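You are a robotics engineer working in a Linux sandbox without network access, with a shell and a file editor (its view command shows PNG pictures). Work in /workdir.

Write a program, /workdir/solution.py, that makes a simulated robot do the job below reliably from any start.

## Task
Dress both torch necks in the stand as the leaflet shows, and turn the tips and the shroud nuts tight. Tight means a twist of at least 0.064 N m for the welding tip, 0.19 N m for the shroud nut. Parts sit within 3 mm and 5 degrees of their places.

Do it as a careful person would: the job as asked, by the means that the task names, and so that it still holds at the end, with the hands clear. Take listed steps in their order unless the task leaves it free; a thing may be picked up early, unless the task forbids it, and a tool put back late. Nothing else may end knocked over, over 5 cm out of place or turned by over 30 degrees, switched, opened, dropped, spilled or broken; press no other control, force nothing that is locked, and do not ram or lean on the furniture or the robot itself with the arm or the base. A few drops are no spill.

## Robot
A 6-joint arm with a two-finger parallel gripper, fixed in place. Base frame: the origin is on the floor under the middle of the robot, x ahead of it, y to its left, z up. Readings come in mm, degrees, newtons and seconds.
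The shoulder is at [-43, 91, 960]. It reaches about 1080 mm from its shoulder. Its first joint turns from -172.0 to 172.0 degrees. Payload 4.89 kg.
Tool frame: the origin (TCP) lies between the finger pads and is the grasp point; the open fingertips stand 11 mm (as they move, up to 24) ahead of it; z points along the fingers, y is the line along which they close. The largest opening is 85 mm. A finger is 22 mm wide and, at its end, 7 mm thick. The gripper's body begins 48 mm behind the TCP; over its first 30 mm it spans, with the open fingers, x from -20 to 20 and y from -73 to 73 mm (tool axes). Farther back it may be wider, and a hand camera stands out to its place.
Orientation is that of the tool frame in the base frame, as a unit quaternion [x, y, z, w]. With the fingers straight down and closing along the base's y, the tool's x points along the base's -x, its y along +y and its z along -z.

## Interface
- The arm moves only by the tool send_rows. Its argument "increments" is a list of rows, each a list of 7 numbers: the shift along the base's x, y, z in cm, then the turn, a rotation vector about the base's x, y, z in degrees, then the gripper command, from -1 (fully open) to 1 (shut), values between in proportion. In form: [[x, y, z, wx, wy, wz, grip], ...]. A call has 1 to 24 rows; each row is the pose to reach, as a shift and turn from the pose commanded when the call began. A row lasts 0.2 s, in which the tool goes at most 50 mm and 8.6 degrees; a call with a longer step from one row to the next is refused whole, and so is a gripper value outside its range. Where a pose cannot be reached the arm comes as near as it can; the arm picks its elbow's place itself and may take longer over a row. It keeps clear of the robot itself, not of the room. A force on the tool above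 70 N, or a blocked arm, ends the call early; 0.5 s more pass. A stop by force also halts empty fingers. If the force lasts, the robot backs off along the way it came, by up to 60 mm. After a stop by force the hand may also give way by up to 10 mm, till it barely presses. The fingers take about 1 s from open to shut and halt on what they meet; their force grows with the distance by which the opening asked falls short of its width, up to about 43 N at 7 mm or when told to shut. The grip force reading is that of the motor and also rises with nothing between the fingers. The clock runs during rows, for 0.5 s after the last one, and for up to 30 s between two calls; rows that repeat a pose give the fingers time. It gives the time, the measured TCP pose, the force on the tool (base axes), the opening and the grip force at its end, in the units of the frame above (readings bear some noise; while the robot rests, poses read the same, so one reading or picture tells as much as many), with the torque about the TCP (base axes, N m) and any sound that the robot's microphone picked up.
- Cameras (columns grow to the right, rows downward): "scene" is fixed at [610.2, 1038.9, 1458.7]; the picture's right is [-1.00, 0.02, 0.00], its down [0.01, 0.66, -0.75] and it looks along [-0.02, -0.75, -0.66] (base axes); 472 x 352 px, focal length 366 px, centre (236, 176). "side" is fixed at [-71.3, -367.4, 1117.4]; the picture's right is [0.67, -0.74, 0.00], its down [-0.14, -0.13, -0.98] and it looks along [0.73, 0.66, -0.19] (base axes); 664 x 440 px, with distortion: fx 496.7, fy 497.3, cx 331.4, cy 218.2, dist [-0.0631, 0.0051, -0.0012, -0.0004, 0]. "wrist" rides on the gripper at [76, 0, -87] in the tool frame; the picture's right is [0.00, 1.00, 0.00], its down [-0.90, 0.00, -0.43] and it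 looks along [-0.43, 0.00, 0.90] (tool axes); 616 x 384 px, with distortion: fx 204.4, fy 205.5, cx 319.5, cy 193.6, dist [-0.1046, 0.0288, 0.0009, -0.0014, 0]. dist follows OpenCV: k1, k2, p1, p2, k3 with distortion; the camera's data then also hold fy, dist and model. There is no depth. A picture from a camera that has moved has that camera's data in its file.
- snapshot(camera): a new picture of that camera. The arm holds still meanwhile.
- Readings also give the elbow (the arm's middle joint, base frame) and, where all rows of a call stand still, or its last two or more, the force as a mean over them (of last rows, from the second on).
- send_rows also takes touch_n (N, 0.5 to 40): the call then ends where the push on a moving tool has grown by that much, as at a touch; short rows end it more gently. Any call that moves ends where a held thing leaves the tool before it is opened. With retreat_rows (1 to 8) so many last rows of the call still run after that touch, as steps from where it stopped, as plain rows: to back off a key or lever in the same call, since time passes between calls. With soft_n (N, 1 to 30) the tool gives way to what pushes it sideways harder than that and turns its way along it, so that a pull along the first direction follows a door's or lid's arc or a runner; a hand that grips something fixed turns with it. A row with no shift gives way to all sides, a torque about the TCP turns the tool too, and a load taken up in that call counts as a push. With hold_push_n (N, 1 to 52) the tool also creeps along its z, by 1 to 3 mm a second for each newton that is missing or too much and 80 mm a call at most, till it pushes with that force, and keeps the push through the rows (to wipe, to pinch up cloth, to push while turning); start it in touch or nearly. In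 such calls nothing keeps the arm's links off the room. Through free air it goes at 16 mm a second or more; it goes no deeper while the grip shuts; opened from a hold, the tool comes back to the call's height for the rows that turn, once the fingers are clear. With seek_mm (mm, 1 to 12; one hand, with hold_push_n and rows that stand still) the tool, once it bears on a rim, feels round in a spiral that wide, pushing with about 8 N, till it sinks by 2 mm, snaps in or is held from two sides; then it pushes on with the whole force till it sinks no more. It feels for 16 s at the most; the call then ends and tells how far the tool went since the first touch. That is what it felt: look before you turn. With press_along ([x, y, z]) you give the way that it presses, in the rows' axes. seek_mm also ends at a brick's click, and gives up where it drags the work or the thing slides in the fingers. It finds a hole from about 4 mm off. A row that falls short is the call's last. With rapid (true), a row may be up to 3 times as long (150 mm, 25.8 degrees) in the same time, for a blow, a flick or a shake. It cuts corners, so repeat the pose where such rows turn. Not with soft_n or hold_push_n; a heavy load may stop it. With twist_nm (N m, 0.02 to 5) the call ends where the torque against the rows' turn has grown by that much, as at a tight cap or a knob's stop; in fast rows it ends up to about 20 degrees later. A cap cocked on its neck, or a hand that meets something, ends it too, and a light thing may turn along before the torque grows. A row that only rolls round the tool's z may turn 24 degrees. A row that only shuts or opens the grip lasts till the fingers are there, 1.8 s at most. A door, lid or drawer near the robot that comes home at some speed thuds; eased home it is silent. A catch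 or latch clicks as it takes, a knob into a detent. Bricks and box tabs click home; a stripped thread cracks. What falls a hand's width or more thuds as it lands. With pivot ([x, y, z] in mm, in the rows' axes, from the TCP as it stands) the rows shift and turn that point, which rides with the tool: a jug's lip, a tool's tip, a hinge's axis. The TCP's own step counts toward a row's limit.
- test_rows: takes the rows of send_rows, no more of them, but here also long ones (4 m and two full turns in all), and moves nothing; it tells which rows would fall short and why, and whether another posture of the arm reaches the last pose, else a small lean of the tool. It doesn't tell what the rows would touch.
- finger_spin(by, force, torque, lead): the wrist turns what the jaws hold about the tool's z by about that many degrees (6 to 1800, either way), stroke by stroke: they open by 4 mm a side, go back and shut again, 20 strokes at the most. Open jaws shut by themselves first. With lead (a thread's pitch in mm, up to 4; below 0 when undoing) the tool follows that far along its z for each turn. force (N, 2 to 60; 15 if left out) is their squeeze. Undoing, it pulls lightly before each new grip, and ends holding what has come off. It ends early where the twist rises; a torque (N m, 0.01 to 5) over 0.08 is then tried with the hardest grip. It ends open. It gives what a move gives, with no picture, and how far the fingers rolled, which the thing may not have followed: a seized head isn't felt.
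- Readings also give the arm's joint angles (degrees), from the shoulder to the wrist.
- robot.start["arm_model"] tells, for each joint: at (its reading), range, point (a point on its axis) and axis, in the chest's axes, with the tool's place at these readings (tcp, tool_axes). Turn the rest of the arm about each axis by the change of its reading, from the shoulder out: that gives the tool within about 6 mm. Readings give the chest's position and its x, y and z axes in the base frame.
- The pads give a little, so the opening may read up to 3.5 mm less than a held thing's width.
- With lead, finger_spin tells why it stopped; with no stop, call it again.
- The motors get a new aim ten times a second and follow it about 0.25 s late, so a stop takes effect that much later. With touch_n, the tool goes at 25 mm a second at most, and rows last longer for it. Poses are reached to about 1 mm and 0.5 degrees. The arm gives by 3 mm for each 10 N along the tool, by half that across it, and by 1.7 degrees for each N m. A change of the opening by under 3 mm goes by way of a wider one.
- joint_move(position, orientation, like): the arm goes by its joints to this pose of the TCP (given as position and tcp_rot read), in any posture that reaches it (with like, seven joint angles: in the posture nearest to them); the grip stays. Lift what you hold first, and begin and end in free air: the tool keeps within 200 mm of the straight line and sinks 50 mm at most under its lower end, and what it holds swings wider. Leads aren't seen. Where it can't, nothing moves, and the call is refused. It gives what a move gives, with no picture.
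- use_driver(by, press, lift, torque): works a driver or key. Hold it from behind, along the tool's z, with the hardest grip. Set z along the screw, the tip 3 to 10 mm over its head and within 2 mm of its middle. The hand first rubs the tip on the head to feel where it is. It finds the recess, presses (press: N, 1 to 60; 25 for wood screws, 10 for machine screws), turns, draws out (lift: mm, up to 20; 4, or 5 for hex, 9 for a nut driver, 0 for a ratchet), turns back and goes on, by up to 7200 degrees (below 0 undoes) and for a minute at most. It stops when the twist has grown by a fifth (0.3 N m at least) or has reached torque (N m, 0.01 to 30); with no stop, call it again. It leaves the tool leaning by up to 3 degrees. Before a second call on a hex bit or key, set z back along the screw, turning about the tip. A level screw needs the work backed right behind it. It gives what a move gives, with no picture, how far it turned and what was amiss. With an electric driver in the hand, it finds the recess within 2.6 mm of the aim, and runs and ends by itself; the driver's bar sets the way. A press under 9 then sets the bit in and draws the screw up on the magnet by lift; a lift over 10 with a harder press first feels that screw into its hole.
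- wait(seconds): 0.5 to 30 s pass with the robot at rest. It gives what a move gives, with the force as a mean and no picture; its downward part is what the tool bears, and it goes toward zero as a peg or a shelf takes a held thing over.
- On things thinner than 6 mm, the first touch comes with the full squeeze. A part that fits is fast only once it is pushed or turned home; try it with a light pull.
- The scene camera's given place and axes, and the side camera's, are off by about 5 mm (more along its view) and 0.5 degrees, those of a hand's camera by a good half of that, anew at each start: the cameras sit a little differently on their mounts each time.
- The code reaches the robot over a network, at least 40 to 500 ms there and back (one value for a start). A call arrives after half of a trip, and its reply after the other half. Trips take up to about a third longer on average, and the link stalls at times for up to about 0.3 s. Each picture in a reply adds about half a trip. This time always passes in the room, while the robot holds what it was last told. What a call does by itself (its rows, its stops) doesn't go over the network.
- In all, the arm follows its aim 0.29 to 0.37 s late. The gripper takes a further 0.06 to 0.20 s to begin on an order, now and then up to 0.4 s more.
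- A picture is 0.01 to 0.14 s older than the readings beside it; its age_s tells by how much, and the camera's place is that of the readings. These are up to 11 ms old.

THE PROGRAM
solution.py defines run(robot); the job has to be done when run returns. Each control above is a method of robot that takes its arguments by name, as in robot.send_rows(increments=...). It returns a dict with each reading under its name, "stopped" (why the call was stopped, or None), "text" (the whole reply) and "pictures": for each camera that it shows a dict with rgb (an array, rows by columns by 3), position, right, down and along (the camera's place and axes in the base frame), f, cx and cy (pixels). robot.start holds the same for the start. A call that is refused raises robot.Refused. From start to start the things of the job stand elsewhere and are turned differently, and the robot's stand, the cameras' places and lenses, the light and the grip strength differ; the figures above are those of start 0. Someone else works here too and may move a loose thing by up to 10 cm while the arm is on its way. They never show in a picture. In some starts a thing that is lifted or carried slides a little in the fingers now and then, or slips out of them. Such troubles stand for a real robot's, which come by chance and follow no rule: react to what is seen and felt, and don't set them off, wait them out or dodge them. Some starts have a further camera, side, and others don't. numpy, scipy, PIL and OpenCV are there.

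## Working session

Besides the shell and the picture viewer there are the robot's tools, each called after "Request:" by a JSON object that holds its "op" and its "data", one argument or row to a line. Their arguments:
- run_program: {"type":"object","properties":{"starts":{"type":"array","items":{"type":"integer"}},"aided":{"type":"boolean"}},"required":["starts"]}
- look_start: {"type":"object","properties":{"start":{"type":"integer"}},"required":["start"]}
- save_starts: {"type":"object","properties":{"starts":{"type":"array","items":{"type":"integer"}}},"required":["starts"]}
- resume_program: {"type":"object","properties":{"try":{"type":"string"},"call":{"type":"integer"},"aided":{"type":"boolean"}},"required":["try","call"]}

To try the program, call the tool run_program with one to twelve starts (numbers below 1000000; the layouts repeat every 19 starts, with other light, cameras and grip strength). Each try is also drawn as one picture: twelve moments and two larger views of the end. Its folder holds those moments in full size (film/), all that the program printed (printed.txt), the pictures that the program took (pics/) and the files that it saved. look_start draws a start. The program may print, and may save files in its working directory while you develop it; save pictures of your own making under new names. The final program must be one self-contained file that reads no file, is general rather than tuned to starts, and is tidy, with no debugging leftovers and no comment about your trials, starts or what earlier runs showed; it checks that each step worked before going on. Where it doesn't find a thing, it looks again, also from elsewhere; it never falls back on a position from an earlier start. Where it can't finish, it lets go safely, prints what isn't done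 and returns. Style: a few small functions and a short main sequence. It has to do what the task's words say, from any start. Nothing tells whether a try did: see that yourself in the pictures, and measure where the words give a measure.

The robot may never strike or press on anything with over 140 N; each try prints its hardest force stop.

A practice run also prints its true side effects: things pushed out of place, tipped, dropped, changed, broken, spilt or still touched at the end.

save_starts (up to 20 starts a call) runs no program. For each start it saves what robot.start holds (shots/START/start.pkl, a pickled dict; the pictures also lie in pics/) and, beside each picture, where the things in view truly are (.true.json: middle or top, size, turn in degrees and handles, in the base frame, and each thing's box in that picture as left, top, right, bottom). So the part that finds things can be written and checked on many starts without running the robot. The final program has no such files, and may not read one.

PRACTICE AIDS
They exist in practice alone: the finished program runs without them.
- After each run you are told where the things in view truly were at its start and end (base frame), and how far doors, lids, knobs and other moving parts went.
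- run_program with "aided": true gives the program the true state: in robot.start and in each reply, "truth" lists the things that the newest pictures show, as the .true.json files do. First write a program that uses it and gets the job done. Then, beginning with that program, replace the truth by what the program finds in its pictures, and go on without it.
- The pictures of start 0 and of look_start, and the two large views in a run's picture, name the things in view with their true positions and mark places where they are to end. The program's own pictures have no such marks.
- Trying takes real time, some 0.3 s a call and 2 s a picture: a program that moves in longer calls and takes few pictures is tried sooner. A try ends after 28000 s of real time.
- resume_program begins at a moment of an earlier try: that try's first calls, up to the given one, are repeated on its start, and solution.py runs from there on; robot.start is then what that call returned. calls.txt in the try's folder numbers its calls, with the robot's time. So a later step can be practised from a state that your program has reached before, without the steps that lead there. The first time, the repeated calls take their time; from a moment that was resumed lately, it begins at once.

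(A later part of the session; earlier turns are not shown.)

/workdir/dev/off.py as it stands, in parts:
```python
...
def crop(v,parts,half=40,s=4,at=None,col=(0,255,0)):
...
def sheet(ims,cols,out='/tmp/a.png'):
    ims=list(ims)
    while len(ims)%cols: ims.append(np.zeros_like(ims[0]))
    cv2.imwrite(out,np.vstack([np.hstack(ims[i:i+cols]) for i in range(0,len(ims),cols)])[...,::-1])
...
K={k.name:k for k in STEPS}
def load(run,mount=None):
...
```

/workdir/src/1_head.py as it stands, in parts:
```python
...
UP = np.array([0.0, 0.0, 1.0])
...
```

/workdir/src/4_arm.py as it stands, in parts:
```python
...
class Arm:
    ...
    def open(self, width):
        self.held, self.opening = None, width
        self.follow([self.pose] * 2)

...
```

```bash
cd /workdir && grep -v '^      [a-z]' runs/016_start63/log.txt | grep -v 'match 0\.[01]' | cut -c1-200 | awk 'NR>6' | head -120
```

```text
 103.6 survey: missing [] holder (array([806.11,  58.26, 740.13]), array([-0.14, -0.99,  0.  ])) leaflet (array([896.11, 259.26, 740.13]), array([-0.03, -1.  ,  0.  ])) 
 103.6 ## neck liner real 97
 117.2  plan neck liner [815.5 125.1 772. ] ax [0. 0. 1.] TRUE d=[-1.5 -1.9  0. ] tilt 0 lean 0 roll 121 120
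 121.6   match 0.62 neck liner [816.  127.9 772. ] ax [0. 0. 1.] TRUE d=[-1.   0.9  0. ] tilt 0
 121.6  plan neck liner [816.  127.9 772. ] ax [0. 0. 1.] TRUE d=[-1.   0.9  0. ] tilt 0 lean 0 roll 120 120
 141.3   held [-0.81 -0.    1.07] px 0.2 match 0.28 planned vs TRUE d=[-1.1  0.7  0.2] tilt 0
 147.1   entered [0. 0.] F [-0.03 -0.1  -0.13]
 150.9   lowered [718.8 310.2 901.7] F [-0.1  2.7  1. ]
 156.4   on neck (np.float64(9.0), np.float32(0.3356056)) TRUE d=[-0.9  0.3  0.1] tilt 0
 156.4 ## neck liner real 141
 158.9  plan neck liner [809.2  80.5 772. ] ax [0. 0. 1.] TRUE d=[  89.2 -229.5  -68. ] tilt 0 lean 0 roll 124 115
 164.3   match 0.62 neck liner [809.4  83.2 772. ] ax [0. 0. 1.] TRUE d=[-1.6  1.2  0. ] tilt 0
 164.3  plan neck liner [809.4  83.2 772. ] ax [0. 0. 1.] TRUE d=[-1.6  1.2  0. ] tilt 0 lean 0 roll 124 130
 183.5   held [-0.89  0.    0.61] px 0.7 match 0.31 planned vs TRUE d=[-1.7  1.   0.2] tilt 0
 189.5   entered [0. 0.] F [-0.08  0.09 -0.29]
 193.3   lowered [718.4 191.1 901.3] F [1.1 0.  0.2]
 199.1   on neck (np.float64(10.5), np.float32(0.3406258)) TRUE d=[-0.8  0.3  0.1] tilt 0
 199.1 ## insulator ring real 186
 201.9  plan insulator ring [754.1 402.8 747.1] ax [0. 0. 1.] TRUE d=[-0.9  0.8  0.1] tilt 0 lean 0 roll 99 135
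 209.3   belief 0.60 insulator ring [754.4 403.4 747.1] ax [0. 0. 1.] TRUE d=[-0.6  1.4  0.1] tilt 0
 209.3  plan insulator ring [754.4 403.4 747.1] ax [0. 0. 1.] TRUE d=[-0.6  1.4  0.1] tilt 0 lean 0 roll 99 105
 229.4   held [-0.36  0.    1.02] px 0.5 match 0.46 planned vs TRUE d=[-0.6  1.4  1. ] tilt 0
 235.3   entered [0. 0.] F [-0.41  1.9  -0.42]
 238.8   lowered [719.4 310.8 866.9] F [0.  4.1 1.2]
 244.7   on neck (np.float64(-2.0), np.float32(0.28136402)) TRUE d=[-0.9  0.3  0.1] tilt 0
 244.7 ## insulator ring real 231
 247.1  plan insulator ring [755.1 472.8 747.1] ax [0. 0. 1.] TRUE d=[-0.9 -0.2  0.1] tilt 0 lean 0 roll 110 100
 253.4   belief 0.61 insulator ring [755.2 473.3 747.1] ax [0. 0. 1.] TRUE d=[-0.8  0.3  0.1] tilt 0
 253.4  plan insulator ring [755.2 473.3 747.1] ax [0. 0. 1.] TRUE d=[-0.8  0.3  0.1] tilt 0 lean 0 roll 110 115
 274.5   held [-0.69  0.    0.48] px 0.5 match 0.45 planned vs TRUE d=[-1.4  1.  -0. ] tilt 0
 280.6   entered [0. 0.] F [0.65 2.55 0.45]
 284.0   lowered [719.4 190.7 866.6] F [-1.8  1.6  4. ]
 289.7   on neck (np.float64(-1.5), np.float32(0.3043161)) TRUE d=[-0.8  0.3  0.1] tilt 0
 289.7 ## gas diffuser real 277
 292.2  plan gas diffuser [546.1 274.3 750.1] ax [0. 0. 1.] TRUE d=[-0.9  0.3  0.1] tilt 0 lean 0 roll 119 120
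 299.1   belief 0.64 gas diffuser [546.5 274.6 750.1] ax [0. 0. 1.] TRUE d=[-0.5  0.6  0.1] tilt 0
 299.1  plan gas diffuser [546.5 274.6 750.1] ax [0. 0. 1.] TRUE d=[-0.5  0.6  0.1] tilt 0 lean 0 roll 119 120
 311.2    REPLY insert/travel stopped in row 10: the held thing left the tool; the commanded pose is now the measured one
 315.1 PRINT Trouble: the gas diffuser slipped out of the fingers.
 315.1    REPLY look_again heard: thud, thud
 336.4 search gas diffuser True [(0.47, [274.0, 158.0, 751.0], -0.0), (0.43, [581.0, 534.0, 750.0], 1.0), (0.42, [280.0, 159.0, 751.0], -0.0), (0.42, [981.0, -13.0, 751.0], 0.0)]
 370.4   belief 0.00 gas diffuser [780.6 293.7 750.9] ax [ 0.99 -0.15 -0.  ] TRUE d=[ 198.6 -239.3    0.9] tilt 0
 393.4   belief 0.00 gas diffuser [817.4  35.6 798.4] ax [ 1.   -0.07 -0.01] TRUE d=[ 235.4 -497.4   48.4] tilt 0
 418.2   belief 0.00 gas diffuser [765.9 156.7 751.3] ax [0.97 0.22 0.  ] TRUE d=[ 183.9 -376.3    1.3] tilt 0
 466.7 search gas diffuser True [(0.38, [674.0, 205.0, 759.0], 0.0), (0.38, [670.0, 205.0, 751.0], 0.0), (0.27, [274.0, 246.0, 751.0], 0.0), (0.26, [760.0, -12.0, 751.0], 0.0)]
 519.2   belief 0.00 gas diffuser [682.5 193.2 758.8] ax [ 1.   -0.03  0.  ] TRUE d=[ 100.5 -339.8    8.8] tilt 0
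 547.6   belief 0.00 gas diffuser [665.4 346.3 759.4] ax [ 1.   -0.03  0.  ] TRUE d=[  83.4 -186.7    9.4] tilt 0
 575.9   belief 0.05 gas diffuser [760.5 156.7 759.2] ax [ 1.    0.04 -0.02] TRUE d=[ 178.5 -376.3    9.2] tilt 0
 627.7 search gas diffuser True [(0.32, [781.0, 277.0, 751.0], -0.0), (0.32, [781.0, 277.0, 751.0], -0.0), (0.31, [808.0, 327.0, 751.0], -0.0), (0.29, [804.0, 336.0, 751.0], -0.0)]
 674.9   belief 0.06 gas diffuser [777.3 288.6 751.1] ax [ 0.93 -0.36 -0.  ] TRUE d=[ 195.3 -244.4    1.1] tilt 0
 699.5   belief 0.14 gas diffuser [796.3 333.1 750.7] ax [ 0.96 -0.28 -0.  ] TRUE d=[ 214.3 -199.9    0.7] tilt 0
 726.6   belief 0.00 gas diffuser [715.9 381.4 751.2] ax [ 0.01 -1.   -0.01] TRUE d=[ 133.9 -151.6    1.2] tilt 0
 731.5  plan gas diffuser [581.6 533.8 750.1] ax [0. 0. 1.] TRUE d=[-0.4  0.8  0.1] tilt 0 lean 0 roll -125 -120
 739.1   belief 0.70 gas diffuser [581.2 532.7 750.1] ax [0. 0. 1.] TRUE d=[-0.8 -0.3  0.1] tilt 0
 739.1  plan gas diffuser [581.2 532.7 750.1] ax [0. 0. 1.] TRUE d=[-0.8 -0.3  0.1] tilt 0 lean 0 roll -125 -120
 751.1    REPLY insert/travel stopped in row 15: the held thing left the tool; the commanded pose is now the measured one
 755.5 PRINT Trouble: the gas diffuser slipped out of the fingers.
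 775.8 search gas diffuser True [(0.65, [697.0, 379.0, 750.0], 1.0), (0.65, [697.0, 379.0, 750.0], 1.0), (0.53, [274.0, 159.0, 751.0], -0.0), (0.47, [280.0, 161.0, 751.0], -0.0)]
 803.8   belief 0.68 gas diffuser [697.3 379.  751.1] ax [-0.  0.  1.] TRUE d=[-0.7 -0.   1.1] tilt 180
 803.8 add gas diffuser [697.3 379.  751.1] ax [-0.  0.  1.] TRUE d=[-0.7 -0.   1.1] tilt 180
 827.6   belief 0.07 gas diffuser [780.9 283.8 751.3] ax [ 0.99 -0.12 -0.  ] TRUE d=[ 82.9 -95.2   1.3] tilt 180
 851.5   belief 0.03 gas diffuser [271.  151.8 751.6] ax [ 1.   -0.01 -0.01] TRUE d=[-427.  -227.2    1.6] tilt 180
 900.9 search gas diffuser True [(0.31, [777.0, 335.0, 751.0], 0.0), (0.28, [671.0, 205.0, 751.0], 0.0), (0.28, [675.0, 206.0, 759.0], 0.0), (0.27, [274.0, 247.0, 751.0], 0.0)]
 948.2   belief 0.00 gas diffuser [683.7 193.3 751.1] ax [ 1.   -0.01 -0.  ] TRUE d=[ -14.3 -185.7    1.1] tilt 180
 977.5   belief 0.03 gas diffuser [684.3 360.8 759.2] ax [ 0.65 -0.76  0.  ] TRUE d=[-13.7 -18.2   9.2] tilt 180
1006.9   belief 0.05 gas diffuser [760.4 157.2 759.2] ax [ 1.    0.06 -0.01] TRUE d=[  62.4 -221.8    9.2] tilt 180
1059.3 search gas diffuser True [(0.42, [700.0, 380.0, 750.0], 1.0), (0.32, [780.0, 277.0, 751.0], -0.0), (0.32, [780.0, 277.0, 751.0], -0.0), (0.27, [703.0, 377.0, 751.0], 0.0)]
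1106.9   belief 0.05 gas diffuser [780.2 287.4 750.9] ax [ 0.2  -0.98  0.  ] TRUE d=[ 82.2 -91.6   0.9] tilt 180
1132.9   belief 0.04 gas diffuser [266.2 200.2 751.2] ax [ 0.01 -1.   -0.01] TRUE d=[-431.8 -178.8    1.2] tilt 180
1155.0   belief 0.00 gas diffuser [285.  356.7 751.1] ax [ 0.99  0.17 -0.  ] TRUE d=[-413.   -22.3    1.1] tilt 180
1160.2  plan gas diffuser [697.3 379.  751.1] ax [-0.  0.  1.] TRUE d=[-0.7 -0.   1.1] tilt 180 lean -15 roll -116 -110
1181.6   belief 0.71 gas diffuser [697.5 379.4 751.1] ax [-0.  0.  1.] TRUE d=[-0.5  0.4  1.1] tilt 180
1181.6  plan gas diffuser [697.5 379.4 751.1] ax [-0.  0.  1.] TRUE d=[-0.5  0.4  1.1] tilt 180 lean -15 roll -116 -110
1214.0   held [-0.84  0.   -1.31] px 2.4 match 0.39 planned vs TRUE d=[-0.1  0.8 -0.8] tilt 180
1220.2   entered [0. 0.] F [ 1.55 -0.55 -0.28]
1222.6   lowered [719.7 313.8 882.9] F [4.8 0.3 0.9]
1229.0   on neck (np.float64(0.5), np.float32(0.7293961)) TRUE d=[-0.9  0.3  0.1] tilt 180
1229.0 ## gas diffuser real 1500
1229.0 PRINT Trouble: no gas diffuser is in sight.
1252.6 search gas diffuser True [(0.65, [274.0, 136.0, 751.0], 0.0), (0.61, [280.0, 136.0, 751.0], 0.0), (0.42, [1075.0, -50.0, 751.0], 0.0), (0.41, [1069.0, -44.0, 751.0], 0.0)]
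1284.0   belief 0.05 gas diffuser [271.9 127.6 750.8] ax [ 1.   -0.03 -0.01] TRUE d=[-448.1 -182.4 -113.2] tilt 180
1310.7   belief 0.01 gas diffuser [788.5 292.8 751.3] ax [ 0.48 -0.88  0.  ] TRUE d=[  68.5  -17.2 -112.7] tilt 180
1337.0   belief 0.00 gas diffuser [842.5   2.1 751.5] ax [ 0.98 -0.21  0.  ] TRUE d=[ 122.5 -307.9 -112.5] tilt 180
1389.6 search gas diffuser True [(0.35, [777.0, 334.0, 751.0], 0.0), (0.28, [677.0, 205.0, 759.0], 0.0), (0.27, [670.0, 204.0, 751.0], 0.0), (0.27, [274.0, 247.0, 751.0], 0.0)]
1437.4   belief 0.00 gas diffuser [682.6 195.6 758.9] ax [ 1.   -0.01 -0.01] TRUE d=[ -37.4 -114.4 -105.1] tilt 180
1467.3   belief 0.11 gas diffuser [682.9 353.2 751.2] ax [ 0.99 -0.14  0.01] TRUE d=[ -37.1   43.2 -112.8] tilt 180
1496.5   belief 0.05 gas diffuser [760.2 157.1 759.1] ax [ 1.    0.06 -0.01] TRUE d=[  40.2 -152.9 -104.9] tilt 180
1547.7 search gas diffuser True [(0.32, [780.0, 276.0, 751.0], -0.0), (0.32, [780.0, 276.0, 751.0], -0.0), (0.24, [271.0, -183.0, 751.0], -0.0), (0.24, [271.0, -183.0, 751.0], -0.0)]
1590.1   belief 0.00 gas diffuser [774.  263.5 751.6] ax [ 0.99  0.15 -0.  ] TRUE d=[  54.   -46.5 -112.4] tilt 180
1614.0   belief 0.00 gas diffuser [707.  378.5 750.9] ax [ 0.18 -0.98 -0.  ] TRUE d=[ -13.    68.5 -113.1] tilt 180
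1636.5   belief 0.05 gas diffuser [266.6 198.5 751. ] ax [ 0.   -1.   -0.01] TRUE d=[-453.4 -111.5 -113. ] tilt 180
1636.5 PRINT Trouble: no gas diffuser is in sight.
1662.5 search gas diffuser True [(0.56, [276.0, 135.0, 751.0], 0.0), (0.46, [283.0, 136.0, 751.0], 0.0), (0.42, [1073.0, -49.0, 751.0], 0.0), (0.41, [1068.0, -45.0, 751.0], 0.0)]
1692.9   belief 0.02 gas diffuser [270.3 126.7 750.9] ax [0.98 0.19 0.  ] TRUE d=[-449.7 -183.3 -113.1] tilt 180
1719.4   belief 0.00 gas diffuser [776.2 291.2 750.8] ax [ 0.88 -0.48 -0.  ] TRUE d=[  56.2  -18.8 -113.2] tilt 180
1747.8   belief 0.00 gas diffuser [946.1 -28.3 750.8] ax [ 0.76  0.65 -0.  ] TRUE d=[ 226.1 -338.3 -113.2] tilt 180
1798.7 search gas diffuser True [(0.32, [668.0, 204.0, 751.0], 0.0), (0.3, [674.0, 205.0, 759.0], 0.0), (0.26, [274.0, 247.0, 751.0], 0.0), (0.26, [274.0, 247.0, 751.0], 0.0)]
1839.7   belief 0.00 gas diffuser [679.8 197.9 751.4] ax [ 1.    0.01 -0.01] TRUE d=[ -40.2 -112.1 -112.6] tilt 180
1867.2   belief 0.08 gas diffuser [760.1 153.8 759.1] ax [ 1.   -0.01 -0.01] TRUE d=[  40.1 -156.2 -104.9] tilt 180
1888.4   belief 0.00 gas diffuser [775.7  95.6 751.2] ax [ 0.99 -0.14 -0.01] TRUE d=[  55.7 -214.4 -112.8] tilt 180
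1939.3 search gas diffuser True [(0.33, [805.0, 320.0, 751.0], -0.0), (0.31, [782.0, 276.0, 751.0], -0.0), (0.31, [782.0, 275.0, 751.0], -0.0), (0.25, [272.0, -183.0, 751.0], -0.0)]
1982.2   belief 0.03 gas diffuser [776.4 287.8 751.3] ax [ 0.9  -0.43  0.  ] TRUE d=[  56.4  -22.2 -112.7] tilt 180
2006.8   belief 0.10 gas diffuser [791.9 329.6 751.5] ax [1.   0.01 0.  ] TRUE d=[  71.9   19.6 -112.5] tilt 180
2029.2   belief 0.00 gas diffuser [758.8 402.4 751.2] ax [0.5  0.86 0.  ] TRUE d=[  38.8   92.4 -112.8] tilt 180
2029.2 PRINT Trouble: no gas diffuser is in sight.
2053.3 search gas diffuser True [(0.57, [274.0, 135.0, 751.0], 0.0), (0.51, [280.0, 135.0, 751.0], 0.0), (0.42, [1077.0, -51.0, 751.0], 0.0), (0.37, [277.0, 188.0, 751.0], -0.0)]
2083.1   belief 0.04 gas diffuser [271.  126.5 750.6] ax [ 0.99 -0.14 -0.  ] TRUE d=[-449.  -183.5 -113.4] tilt 180
2111.0   belief 0.01 gas diffuser [776.9 290.8 751.1] ax [ 0.86 -0.51 -0.  ] TRUE d=[  56.9  -19.2 -112.9] tilt 180
2137.1   belief 0.12 gas diffuser [775.2 334.  759.3] ax [ 0.97 -0.24 -0.  ] TRUE d=[  55.2   24.  -104.7] tilt 180
2186.9 search gas diffuser True [(0.34, [778.0, 335.0, 751.0], 0.0), (0.27, [274.0, 246.0, 751.0], 0.0), (0.27, [274.0, 246.0, 751.0], 0.0), (0.26, [669.0, 205.0, 751.0], 0.0)]
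2234.6   belief 0.00 gas diffuser [682.3 192.6 751.1] ax [0.99 0.12 0.  ] TRUE d=[ -37.7 -117.4 -112.9] tilt 180
2258.0   belief 0.00 gas diffuser [775.6  94.6 751. ] ax [ 0.99 -0.14 -0.02] TRUE d=[  55.6 -215.4 -113. ] tilt 180
2282.5   belief 0.00 gas diffuser [761.    0.5 751.2] ax [ 0.99 -0.1  -0.01] TRUE d=[  41.  -309.5 -112.8] tilt 180
2333.8 search gas diffuser True [(0.32, [782.0, 274.0, 751.0], -0.0), (0.32, [781.0, 272.0, 751.0], -0.0), (0.31, [809.0, 327.0, 751.0], -0.0), (0.24, [271.0, -182.0, 751.0], -0.0)]
2372.4   belief 0.07 gas diffuser [782.2 284.1 751.1] ax [ 0.49 -0.87 -0.  ] TRUE d=[  62.2  -25.9 -112.9] tilt 180
2397.6   belief 0.14 gas diffuser [796.8 330.7 751.6] ax [0.94 0.34 0.  ] TRUE d=[  76.8   20.7 -112.4] tilt 180
2423.9   belief 0.00 gas diffuser [712.9 380.6 751.6] ax [-0.01 -1.   -0.01] TRUE d=[  -7.1   70.6 -112.4] tilt 180
2423.9 PRINT Trouble: no gas diffuser is in sight.
2447.4 search gas diffuser True [(0.56, [274.0, 134.0, 751.0], 0.0), (0.46, [283.0, 135.0, 751.0], 0.0), (0.43, [1076.0, -49.0, 751.0], 0.0), (0.32, [857.0, -4.0, 751.0], 0.0)]
2478.0   belief 0.05 gas diffuser [271.7 126.6 750.8] ax [ 1.   -0.06 -0.  ] TRUE d=[-448.3 -183.4 -113.2] tilt 180
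```

```bash
cd /workdir && awk '$1>298 && $1<318' runs/016_start63/moves.txt | cut -c1-250; awk '$1>745 && $1<758' runs/016_start63/moves.txt | cut -c1-250; grep -n "left the tool" runs/01[2-6]*/log.txt runs/01[2-6]*/printed.txt | cut -c1-200 | head -20
```

```text
299.1 take/look wait 0 {'seconds': 0.5} [] [545.4, 275.7, 831.2] F [-0.18, -0.24, 0.05] M [-0.06, 0.03, 0.03] w 34.7 j6 -119.3 
301.5 take joint_move 0 {} [546.5 274.6 828.4] [546.1, 275.1, 828.8] F [-0.4, 0.3, 0.2] M [-0.02, 0.02, -0.02] w 34.7 j6 -119.4 
304.9 take send_rows 12 {'touch_n': 8} [] [546.0, 274.6, 771.0] F [-0.7, 0.1, -0.8] M [-0.03, -0.04, 0.01] w 34.7 j6 -119.4 
306.2 take joint_move 0 {} [546.5 274.6 768.4] [546.1, 274.7, 768.9] F [0.3, -0.4, 0.6] M [0.01, 0.0, 0.0] w 34.7 j6 -119.4 
308.2 take send_rows 2 {} [] [546.1, 274.7, 769.0] F [0.02, 0.27, 0.09] M [0.02, 0.02, 0.01] w 20.9 j6 -119.4 
311.2 take send_rows 10 {} [] [547.1, 273.6, 827.8] F [0.0, 0.6, -1.0] M [0.04, 0.0, -0.01] w 20.9 j6 -119.6 
315.1 insert/travel send_rows 10 {} [] [718.2, 309.5, 918.4] F [-0.3, 0.3, 0.3] M [0.0, 0.02, -0.01] w 0.2 j6 -120.4 stopped in row 10: the held thing left the tool; the commanded pose is now the measured one
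317.8 look_again send_rows 2 {} [] [718.2, 309.5, 918.4] F [0.14, 0.01, 0.03] M [0.01, -0.01, 0.02] w 85.1 j6 -120.4 heard: thud, thud
746.3 take joint_move 0 {} [581.2 532.7 768.4] [580.8, 532.4, 768.0] F [0.4, -0.2, -0.1] M [0.01, 0.02, 0.05] w 34.6 j6 125.4 
748.1 take send_rows 2 {} [] [580.8, 532.4, 768.1] F [-0.09, 0.19, 0.17] M [0.04, 0.03, 0.04] w 21.7 j6 125.4 
751.1 take send_rows 10 {} [] [581.1, 532.5, 828.6] F [-0.1, 0.2, -0.4] M [0.02, 0.03, -0.04] w 21.7 j6 125.4 
755.5 insert/travel send_rows 15 {} [] [718.5, 312.0, 918.3] F [0.4, -0.9, -0.3] M [0.03, 0.0, 0.0] w 0.0 j6 119.6 stopped in row 15: the held thing left the tool; the commanded pose is now the measured one
runs/013_start40/log.txt:10:476 None 257.9 [772.2, 264.2, 974.8] F [-0.6, 0.3, 0.8] M [0.0, -0.01, -0.02] w 0.0 20.1 j6 -40.2 heard: thud|stopped in row 5: the held thing left the tool; the commanded 
runs/013_start44/log.txt:4:328 None 106.1 [755.3, 401.0, 975.1] F [0.4, 0.1, -0.5] M [0.03, 0.0, 0.02] w 0.0 30.7 j6 -69.8 heard: thud|stopped in row 5: the held thing left the tool; the commanded pos
runs/013_start44/log.txt:7:387 None 158.0 [547.0, 273.0, 974.5] F [0.0, 0.2, 0.5] M [0.01, -0.05, -0.02] w 0.0 27.9 j6 45.9 stopped in row 2: the held thing left the tool; the commanded pose is now th
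runs/013_start44/log.txt:12:504 None 280.1 [625.8, -1.1, 853.2] F [-0.1, -0.4, 0.2] M [-0.01, -0.01, 0.0] w 0.1 30.8 j6 -73.7 stopped in row 9: the held thing left the tool; the commanded pose is now 
runs/013_start45/log.txt:9:488 None 257.2 [630.4, 317.8, 975.5] F [0.8, 0.6, -0.1] M [0.03, -0.01, -0.04] w 0.0 25.2 j6 48.3 heard: thud|stopped in row 5: the held thing left the tool; the commanded p
runs/016_start63/log.txt:63: 311.2    REPLY insert/travel stopped in row 10: the held thing left the tool; the commanded pose is now the measured one
runs/016_start63/log.txt:82: 751.1    REPLY insert/travel stopped in row 15: the held thing left the tool; the commanded pose is now the measured one
```

View /workdir/runs/016_start63/film.png

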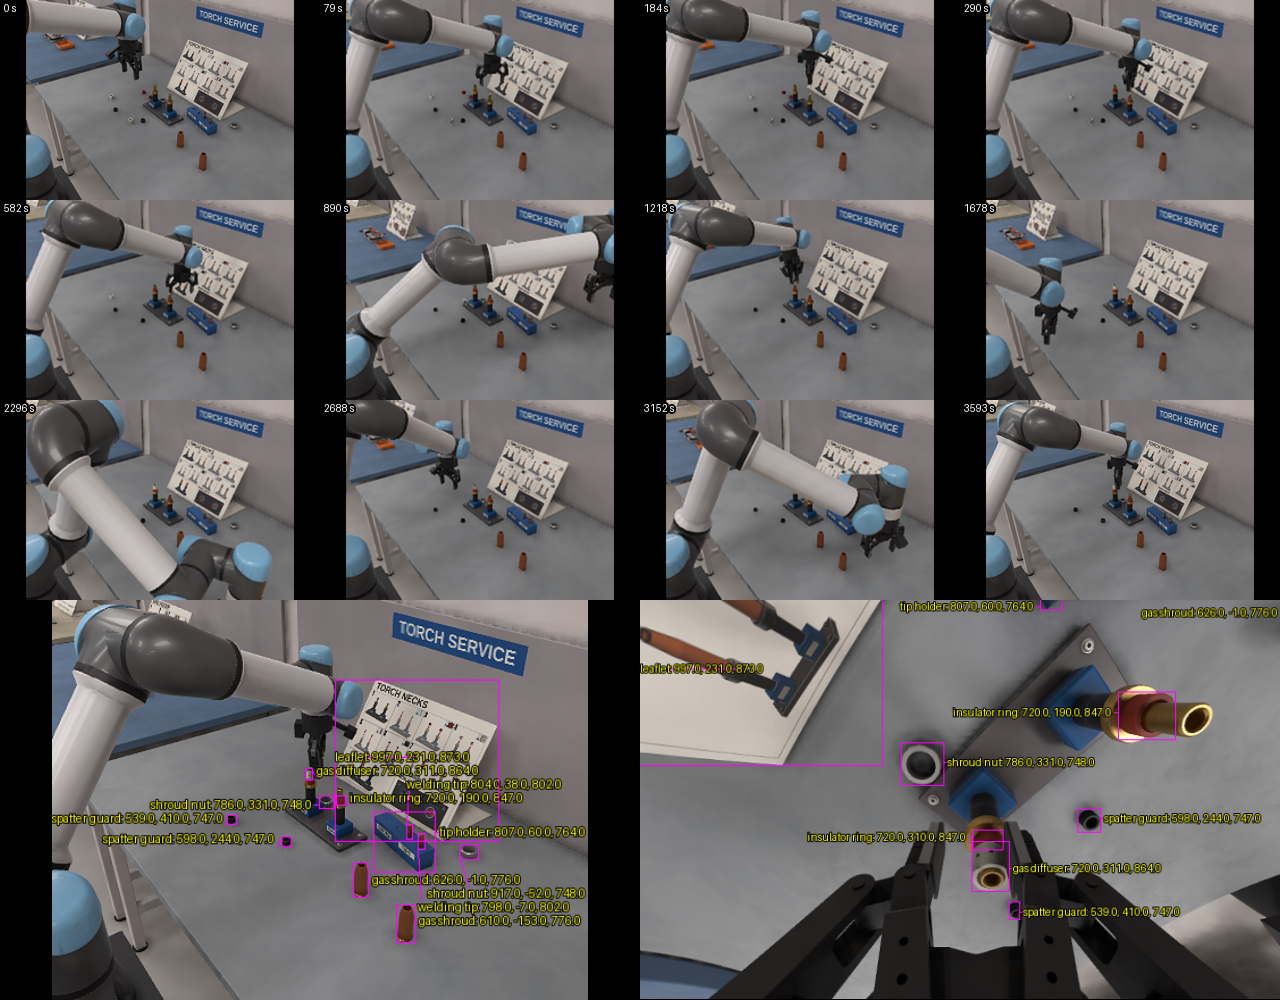

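```bash
cd /workdir && tail -n 32 runs/016_start63/log.txt | cut -c1-200 | head -24; grep -c . runs/016_start42/log.txt; grep -E "entered|lowered|spin|held|necks" runs/016_start42/log.txt | cut -c1-170
```

```text
3375.3 search gas diffuser True [(0.35, [669.0, 204.0, 751.0], 0.0), (0.34, [673.0, 205.0, 759.0], 0.0), (0.27, [274.0, 246.0, 751.0], 0.0), (0.27, [274.0, 246.0, 751.0], 0.0)]
3421.1   belief 0.00 gas diffuser [682.3 191.6 751.4] ax [ 0.99 -0.13  0.  ] TRUE d=[ -37.7 -118.4 -112.6] tilt 180
3448.0   belief 0.02 gas diffuser [686.9 161.9 758.6] ax [ 1.    0.01 -0.01] TRUE d=[ -33.1 -148.1 -105.4] tilt 180
3470.7   belief 0.00 gas diffuser [775.6  91.7 751.2] ax [ 0.99 -0.14 -0.02] TRUE d=[  55.6 -218.3 -112.8] tilt 180
3521.3 search gas diffuser True [(0.32, [781.0, 274.0, 751.0], -0.0), (0.32, [780.0, 273.0, 751.0], -0.0), (0.28, [804.0, 336.0, 751.0], -0.0), (0.27, [740.0, 306.0, 794.0], 0.0)]
3561.7   belief 0.04 gas diffuser [782.2 285.7 751.3] ax [ 0.45 -0.89 -0.  ] TRUE d=[  62.2  -24.3 -112.7] tilt 180
3587.0   belief 0.25 gas diffuser [736.9 317.4 794. ] ax [ 1.   -0.01 -0.02] TRUE d=[ 16.9   7.4 -70. ] tilt 180
3587.0 add gas diffuser [736.9 317.4 794. ] ax [ 1.   -0.01 -0.02] TRUE d=[ 16.9   7.4 -70. ] tilt 180
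3592.3 PRINT Trouble: there is no room to grip the gas diffuser.
3592.3 EXC Traceback (most recent call last):
  File "solution.py", line 1123, in run
    try: _run(_Robot(robot)); say('END real %.0f' % (_t.time() - _G['t0']))
         ~~~~^^^^^^^^^^^^^^^
  File "solution.py", line 1051, in run
    fit_part(arm, bench, kind, neck)
    ~~~~~~~~^^^^^^^^^^^^^^^^^^^^^^^^
  File "solution.py", line 1117, in fit_part
    _G['job'] = (kind.name, neck.foot); say('##', kind.name, 'real %.0f' % (_t.time() - _G['t0'])); return _fit_part(arm, bench, kind, neck)
                                                                                                           ~~~~~~~~~^^^^^^^^^^^^^^^^^^^^^^^^
  File "solution.py", line 1029, in fit_part
    grip = take(arm, bench, part, [goal], bench.obstacles(bench.stack(neck)))
  File "solution.py", line 1076, in w
    r = f(*a, **k)
  File "solution.py", line 894, in take
124
  95.7 necks True [719.64 459.94 876.03] [719.69 340.03 876.03] 119.91 mount [-1.95  3.54 -4.19  0.    0.09 -0.14]
 131.7   held [-1.   -0.    0.11] px 1.1 match 0.37 planned vs TRUE d=[-0.5  0.2 -0. ] tilt 0
 136.6   entered [0. 0.] F [-0.05 -0.11  0.04]
 140.4   lowered [719.7 460.9 901.8] F [-0.1 -2.1 -0.3]
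 170.2   held [-0.62 -0.   -0.53] px 1.1 match 0.36 planned vs TRUE d=[-0.8  0.9 -0.2] tilt 0
 175.1   entered [0. 0.] F [0.02 0.02 0.04]
 178.8   lowered [720.  340.3 902.5] F [0.5 0.4 0.1]
 208.4   held [ 0.62 -0.    0.33] px 1.1 match 0.48 planned vs TRUE d=[-1.3  0.7 -0. ] tilt 0
 213.4   entered [0. 0.] F [-1.46  1.89  0.47]
 216.6   lowered [719.3 460.4 866.6] F [-0.6 -0.6  1.9]
 247.8   held [-1.25 -0.    0.96] px 0.8 match 0.50 planned vs TRUE d=[-0.4 -0.  -0. ] tilt 0
 252.9   entered [0. 0.] F [-0.23 -0.15 -0.02]
 256.1   lowered [719.6 340.1 866.4] F [-0.6  0.2  2. ]
 291.3   held [-0.63 -0.    0.84] px 0.1 match 0.47 planned vs TRUE d=[-0.6  0.7  0.1] tilt 0
 296.3   entered [0. 0.] F [ 1.36  0.88 -0.06]
 298.5   lowered [719.8 460.  882.8] F [-0.2 -0.4  3.4]
 333.3   held [-1.26  0.    1.4 ] px 0.4 match 0.46 planned vs TRUE d=[0.2 0.3 0.2] tilt 0
 338.4   entered [0. 0.] F [-0.09 -0.1   0.03]
 340.6   lowered [717.1 336.7 881.8] F [0.4 0.5 2. ]
 371.8   held [-0.13 -0.   -1.5 ] px 1.5 match 0.34 planned vs TRUE d=[-0.3 -0.4 -0.4] tilt 0
 376.9   entered [0. 0.] F [-1.25 -0.17  4.07]
 376.9   lowered [719.8 459.7 911.3] F [-1.25 -0.17  4.07]
 376.9    spin fingers rolled: 900.0|strokes: 6
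 428.6    spin fingers rolled: 496.0|strokes: 5|stopped: the twist at the wrist rose to the torque asked for
```

```bash
cd /workdir && cat > dev/t16.py <<'E'
exec(open('/workdir/dev/off.py').read())
ims=[]
for run in sys.argv[1:]:
    V=load(run)
    for v in V:
        if v.tag.endswith('height_on_neck'):
            k,foot=v.d['job']; kind=K[k]
            ims.append(crop(v,[],half=32,s=4,at=foot+UP*(-12)))
sheet(ims[:18],6)
E
OMP_NUM_THREADS=1 python3 dev/t16.py 016_start0 016_start42 016_start63
```

```text
(no output)
```

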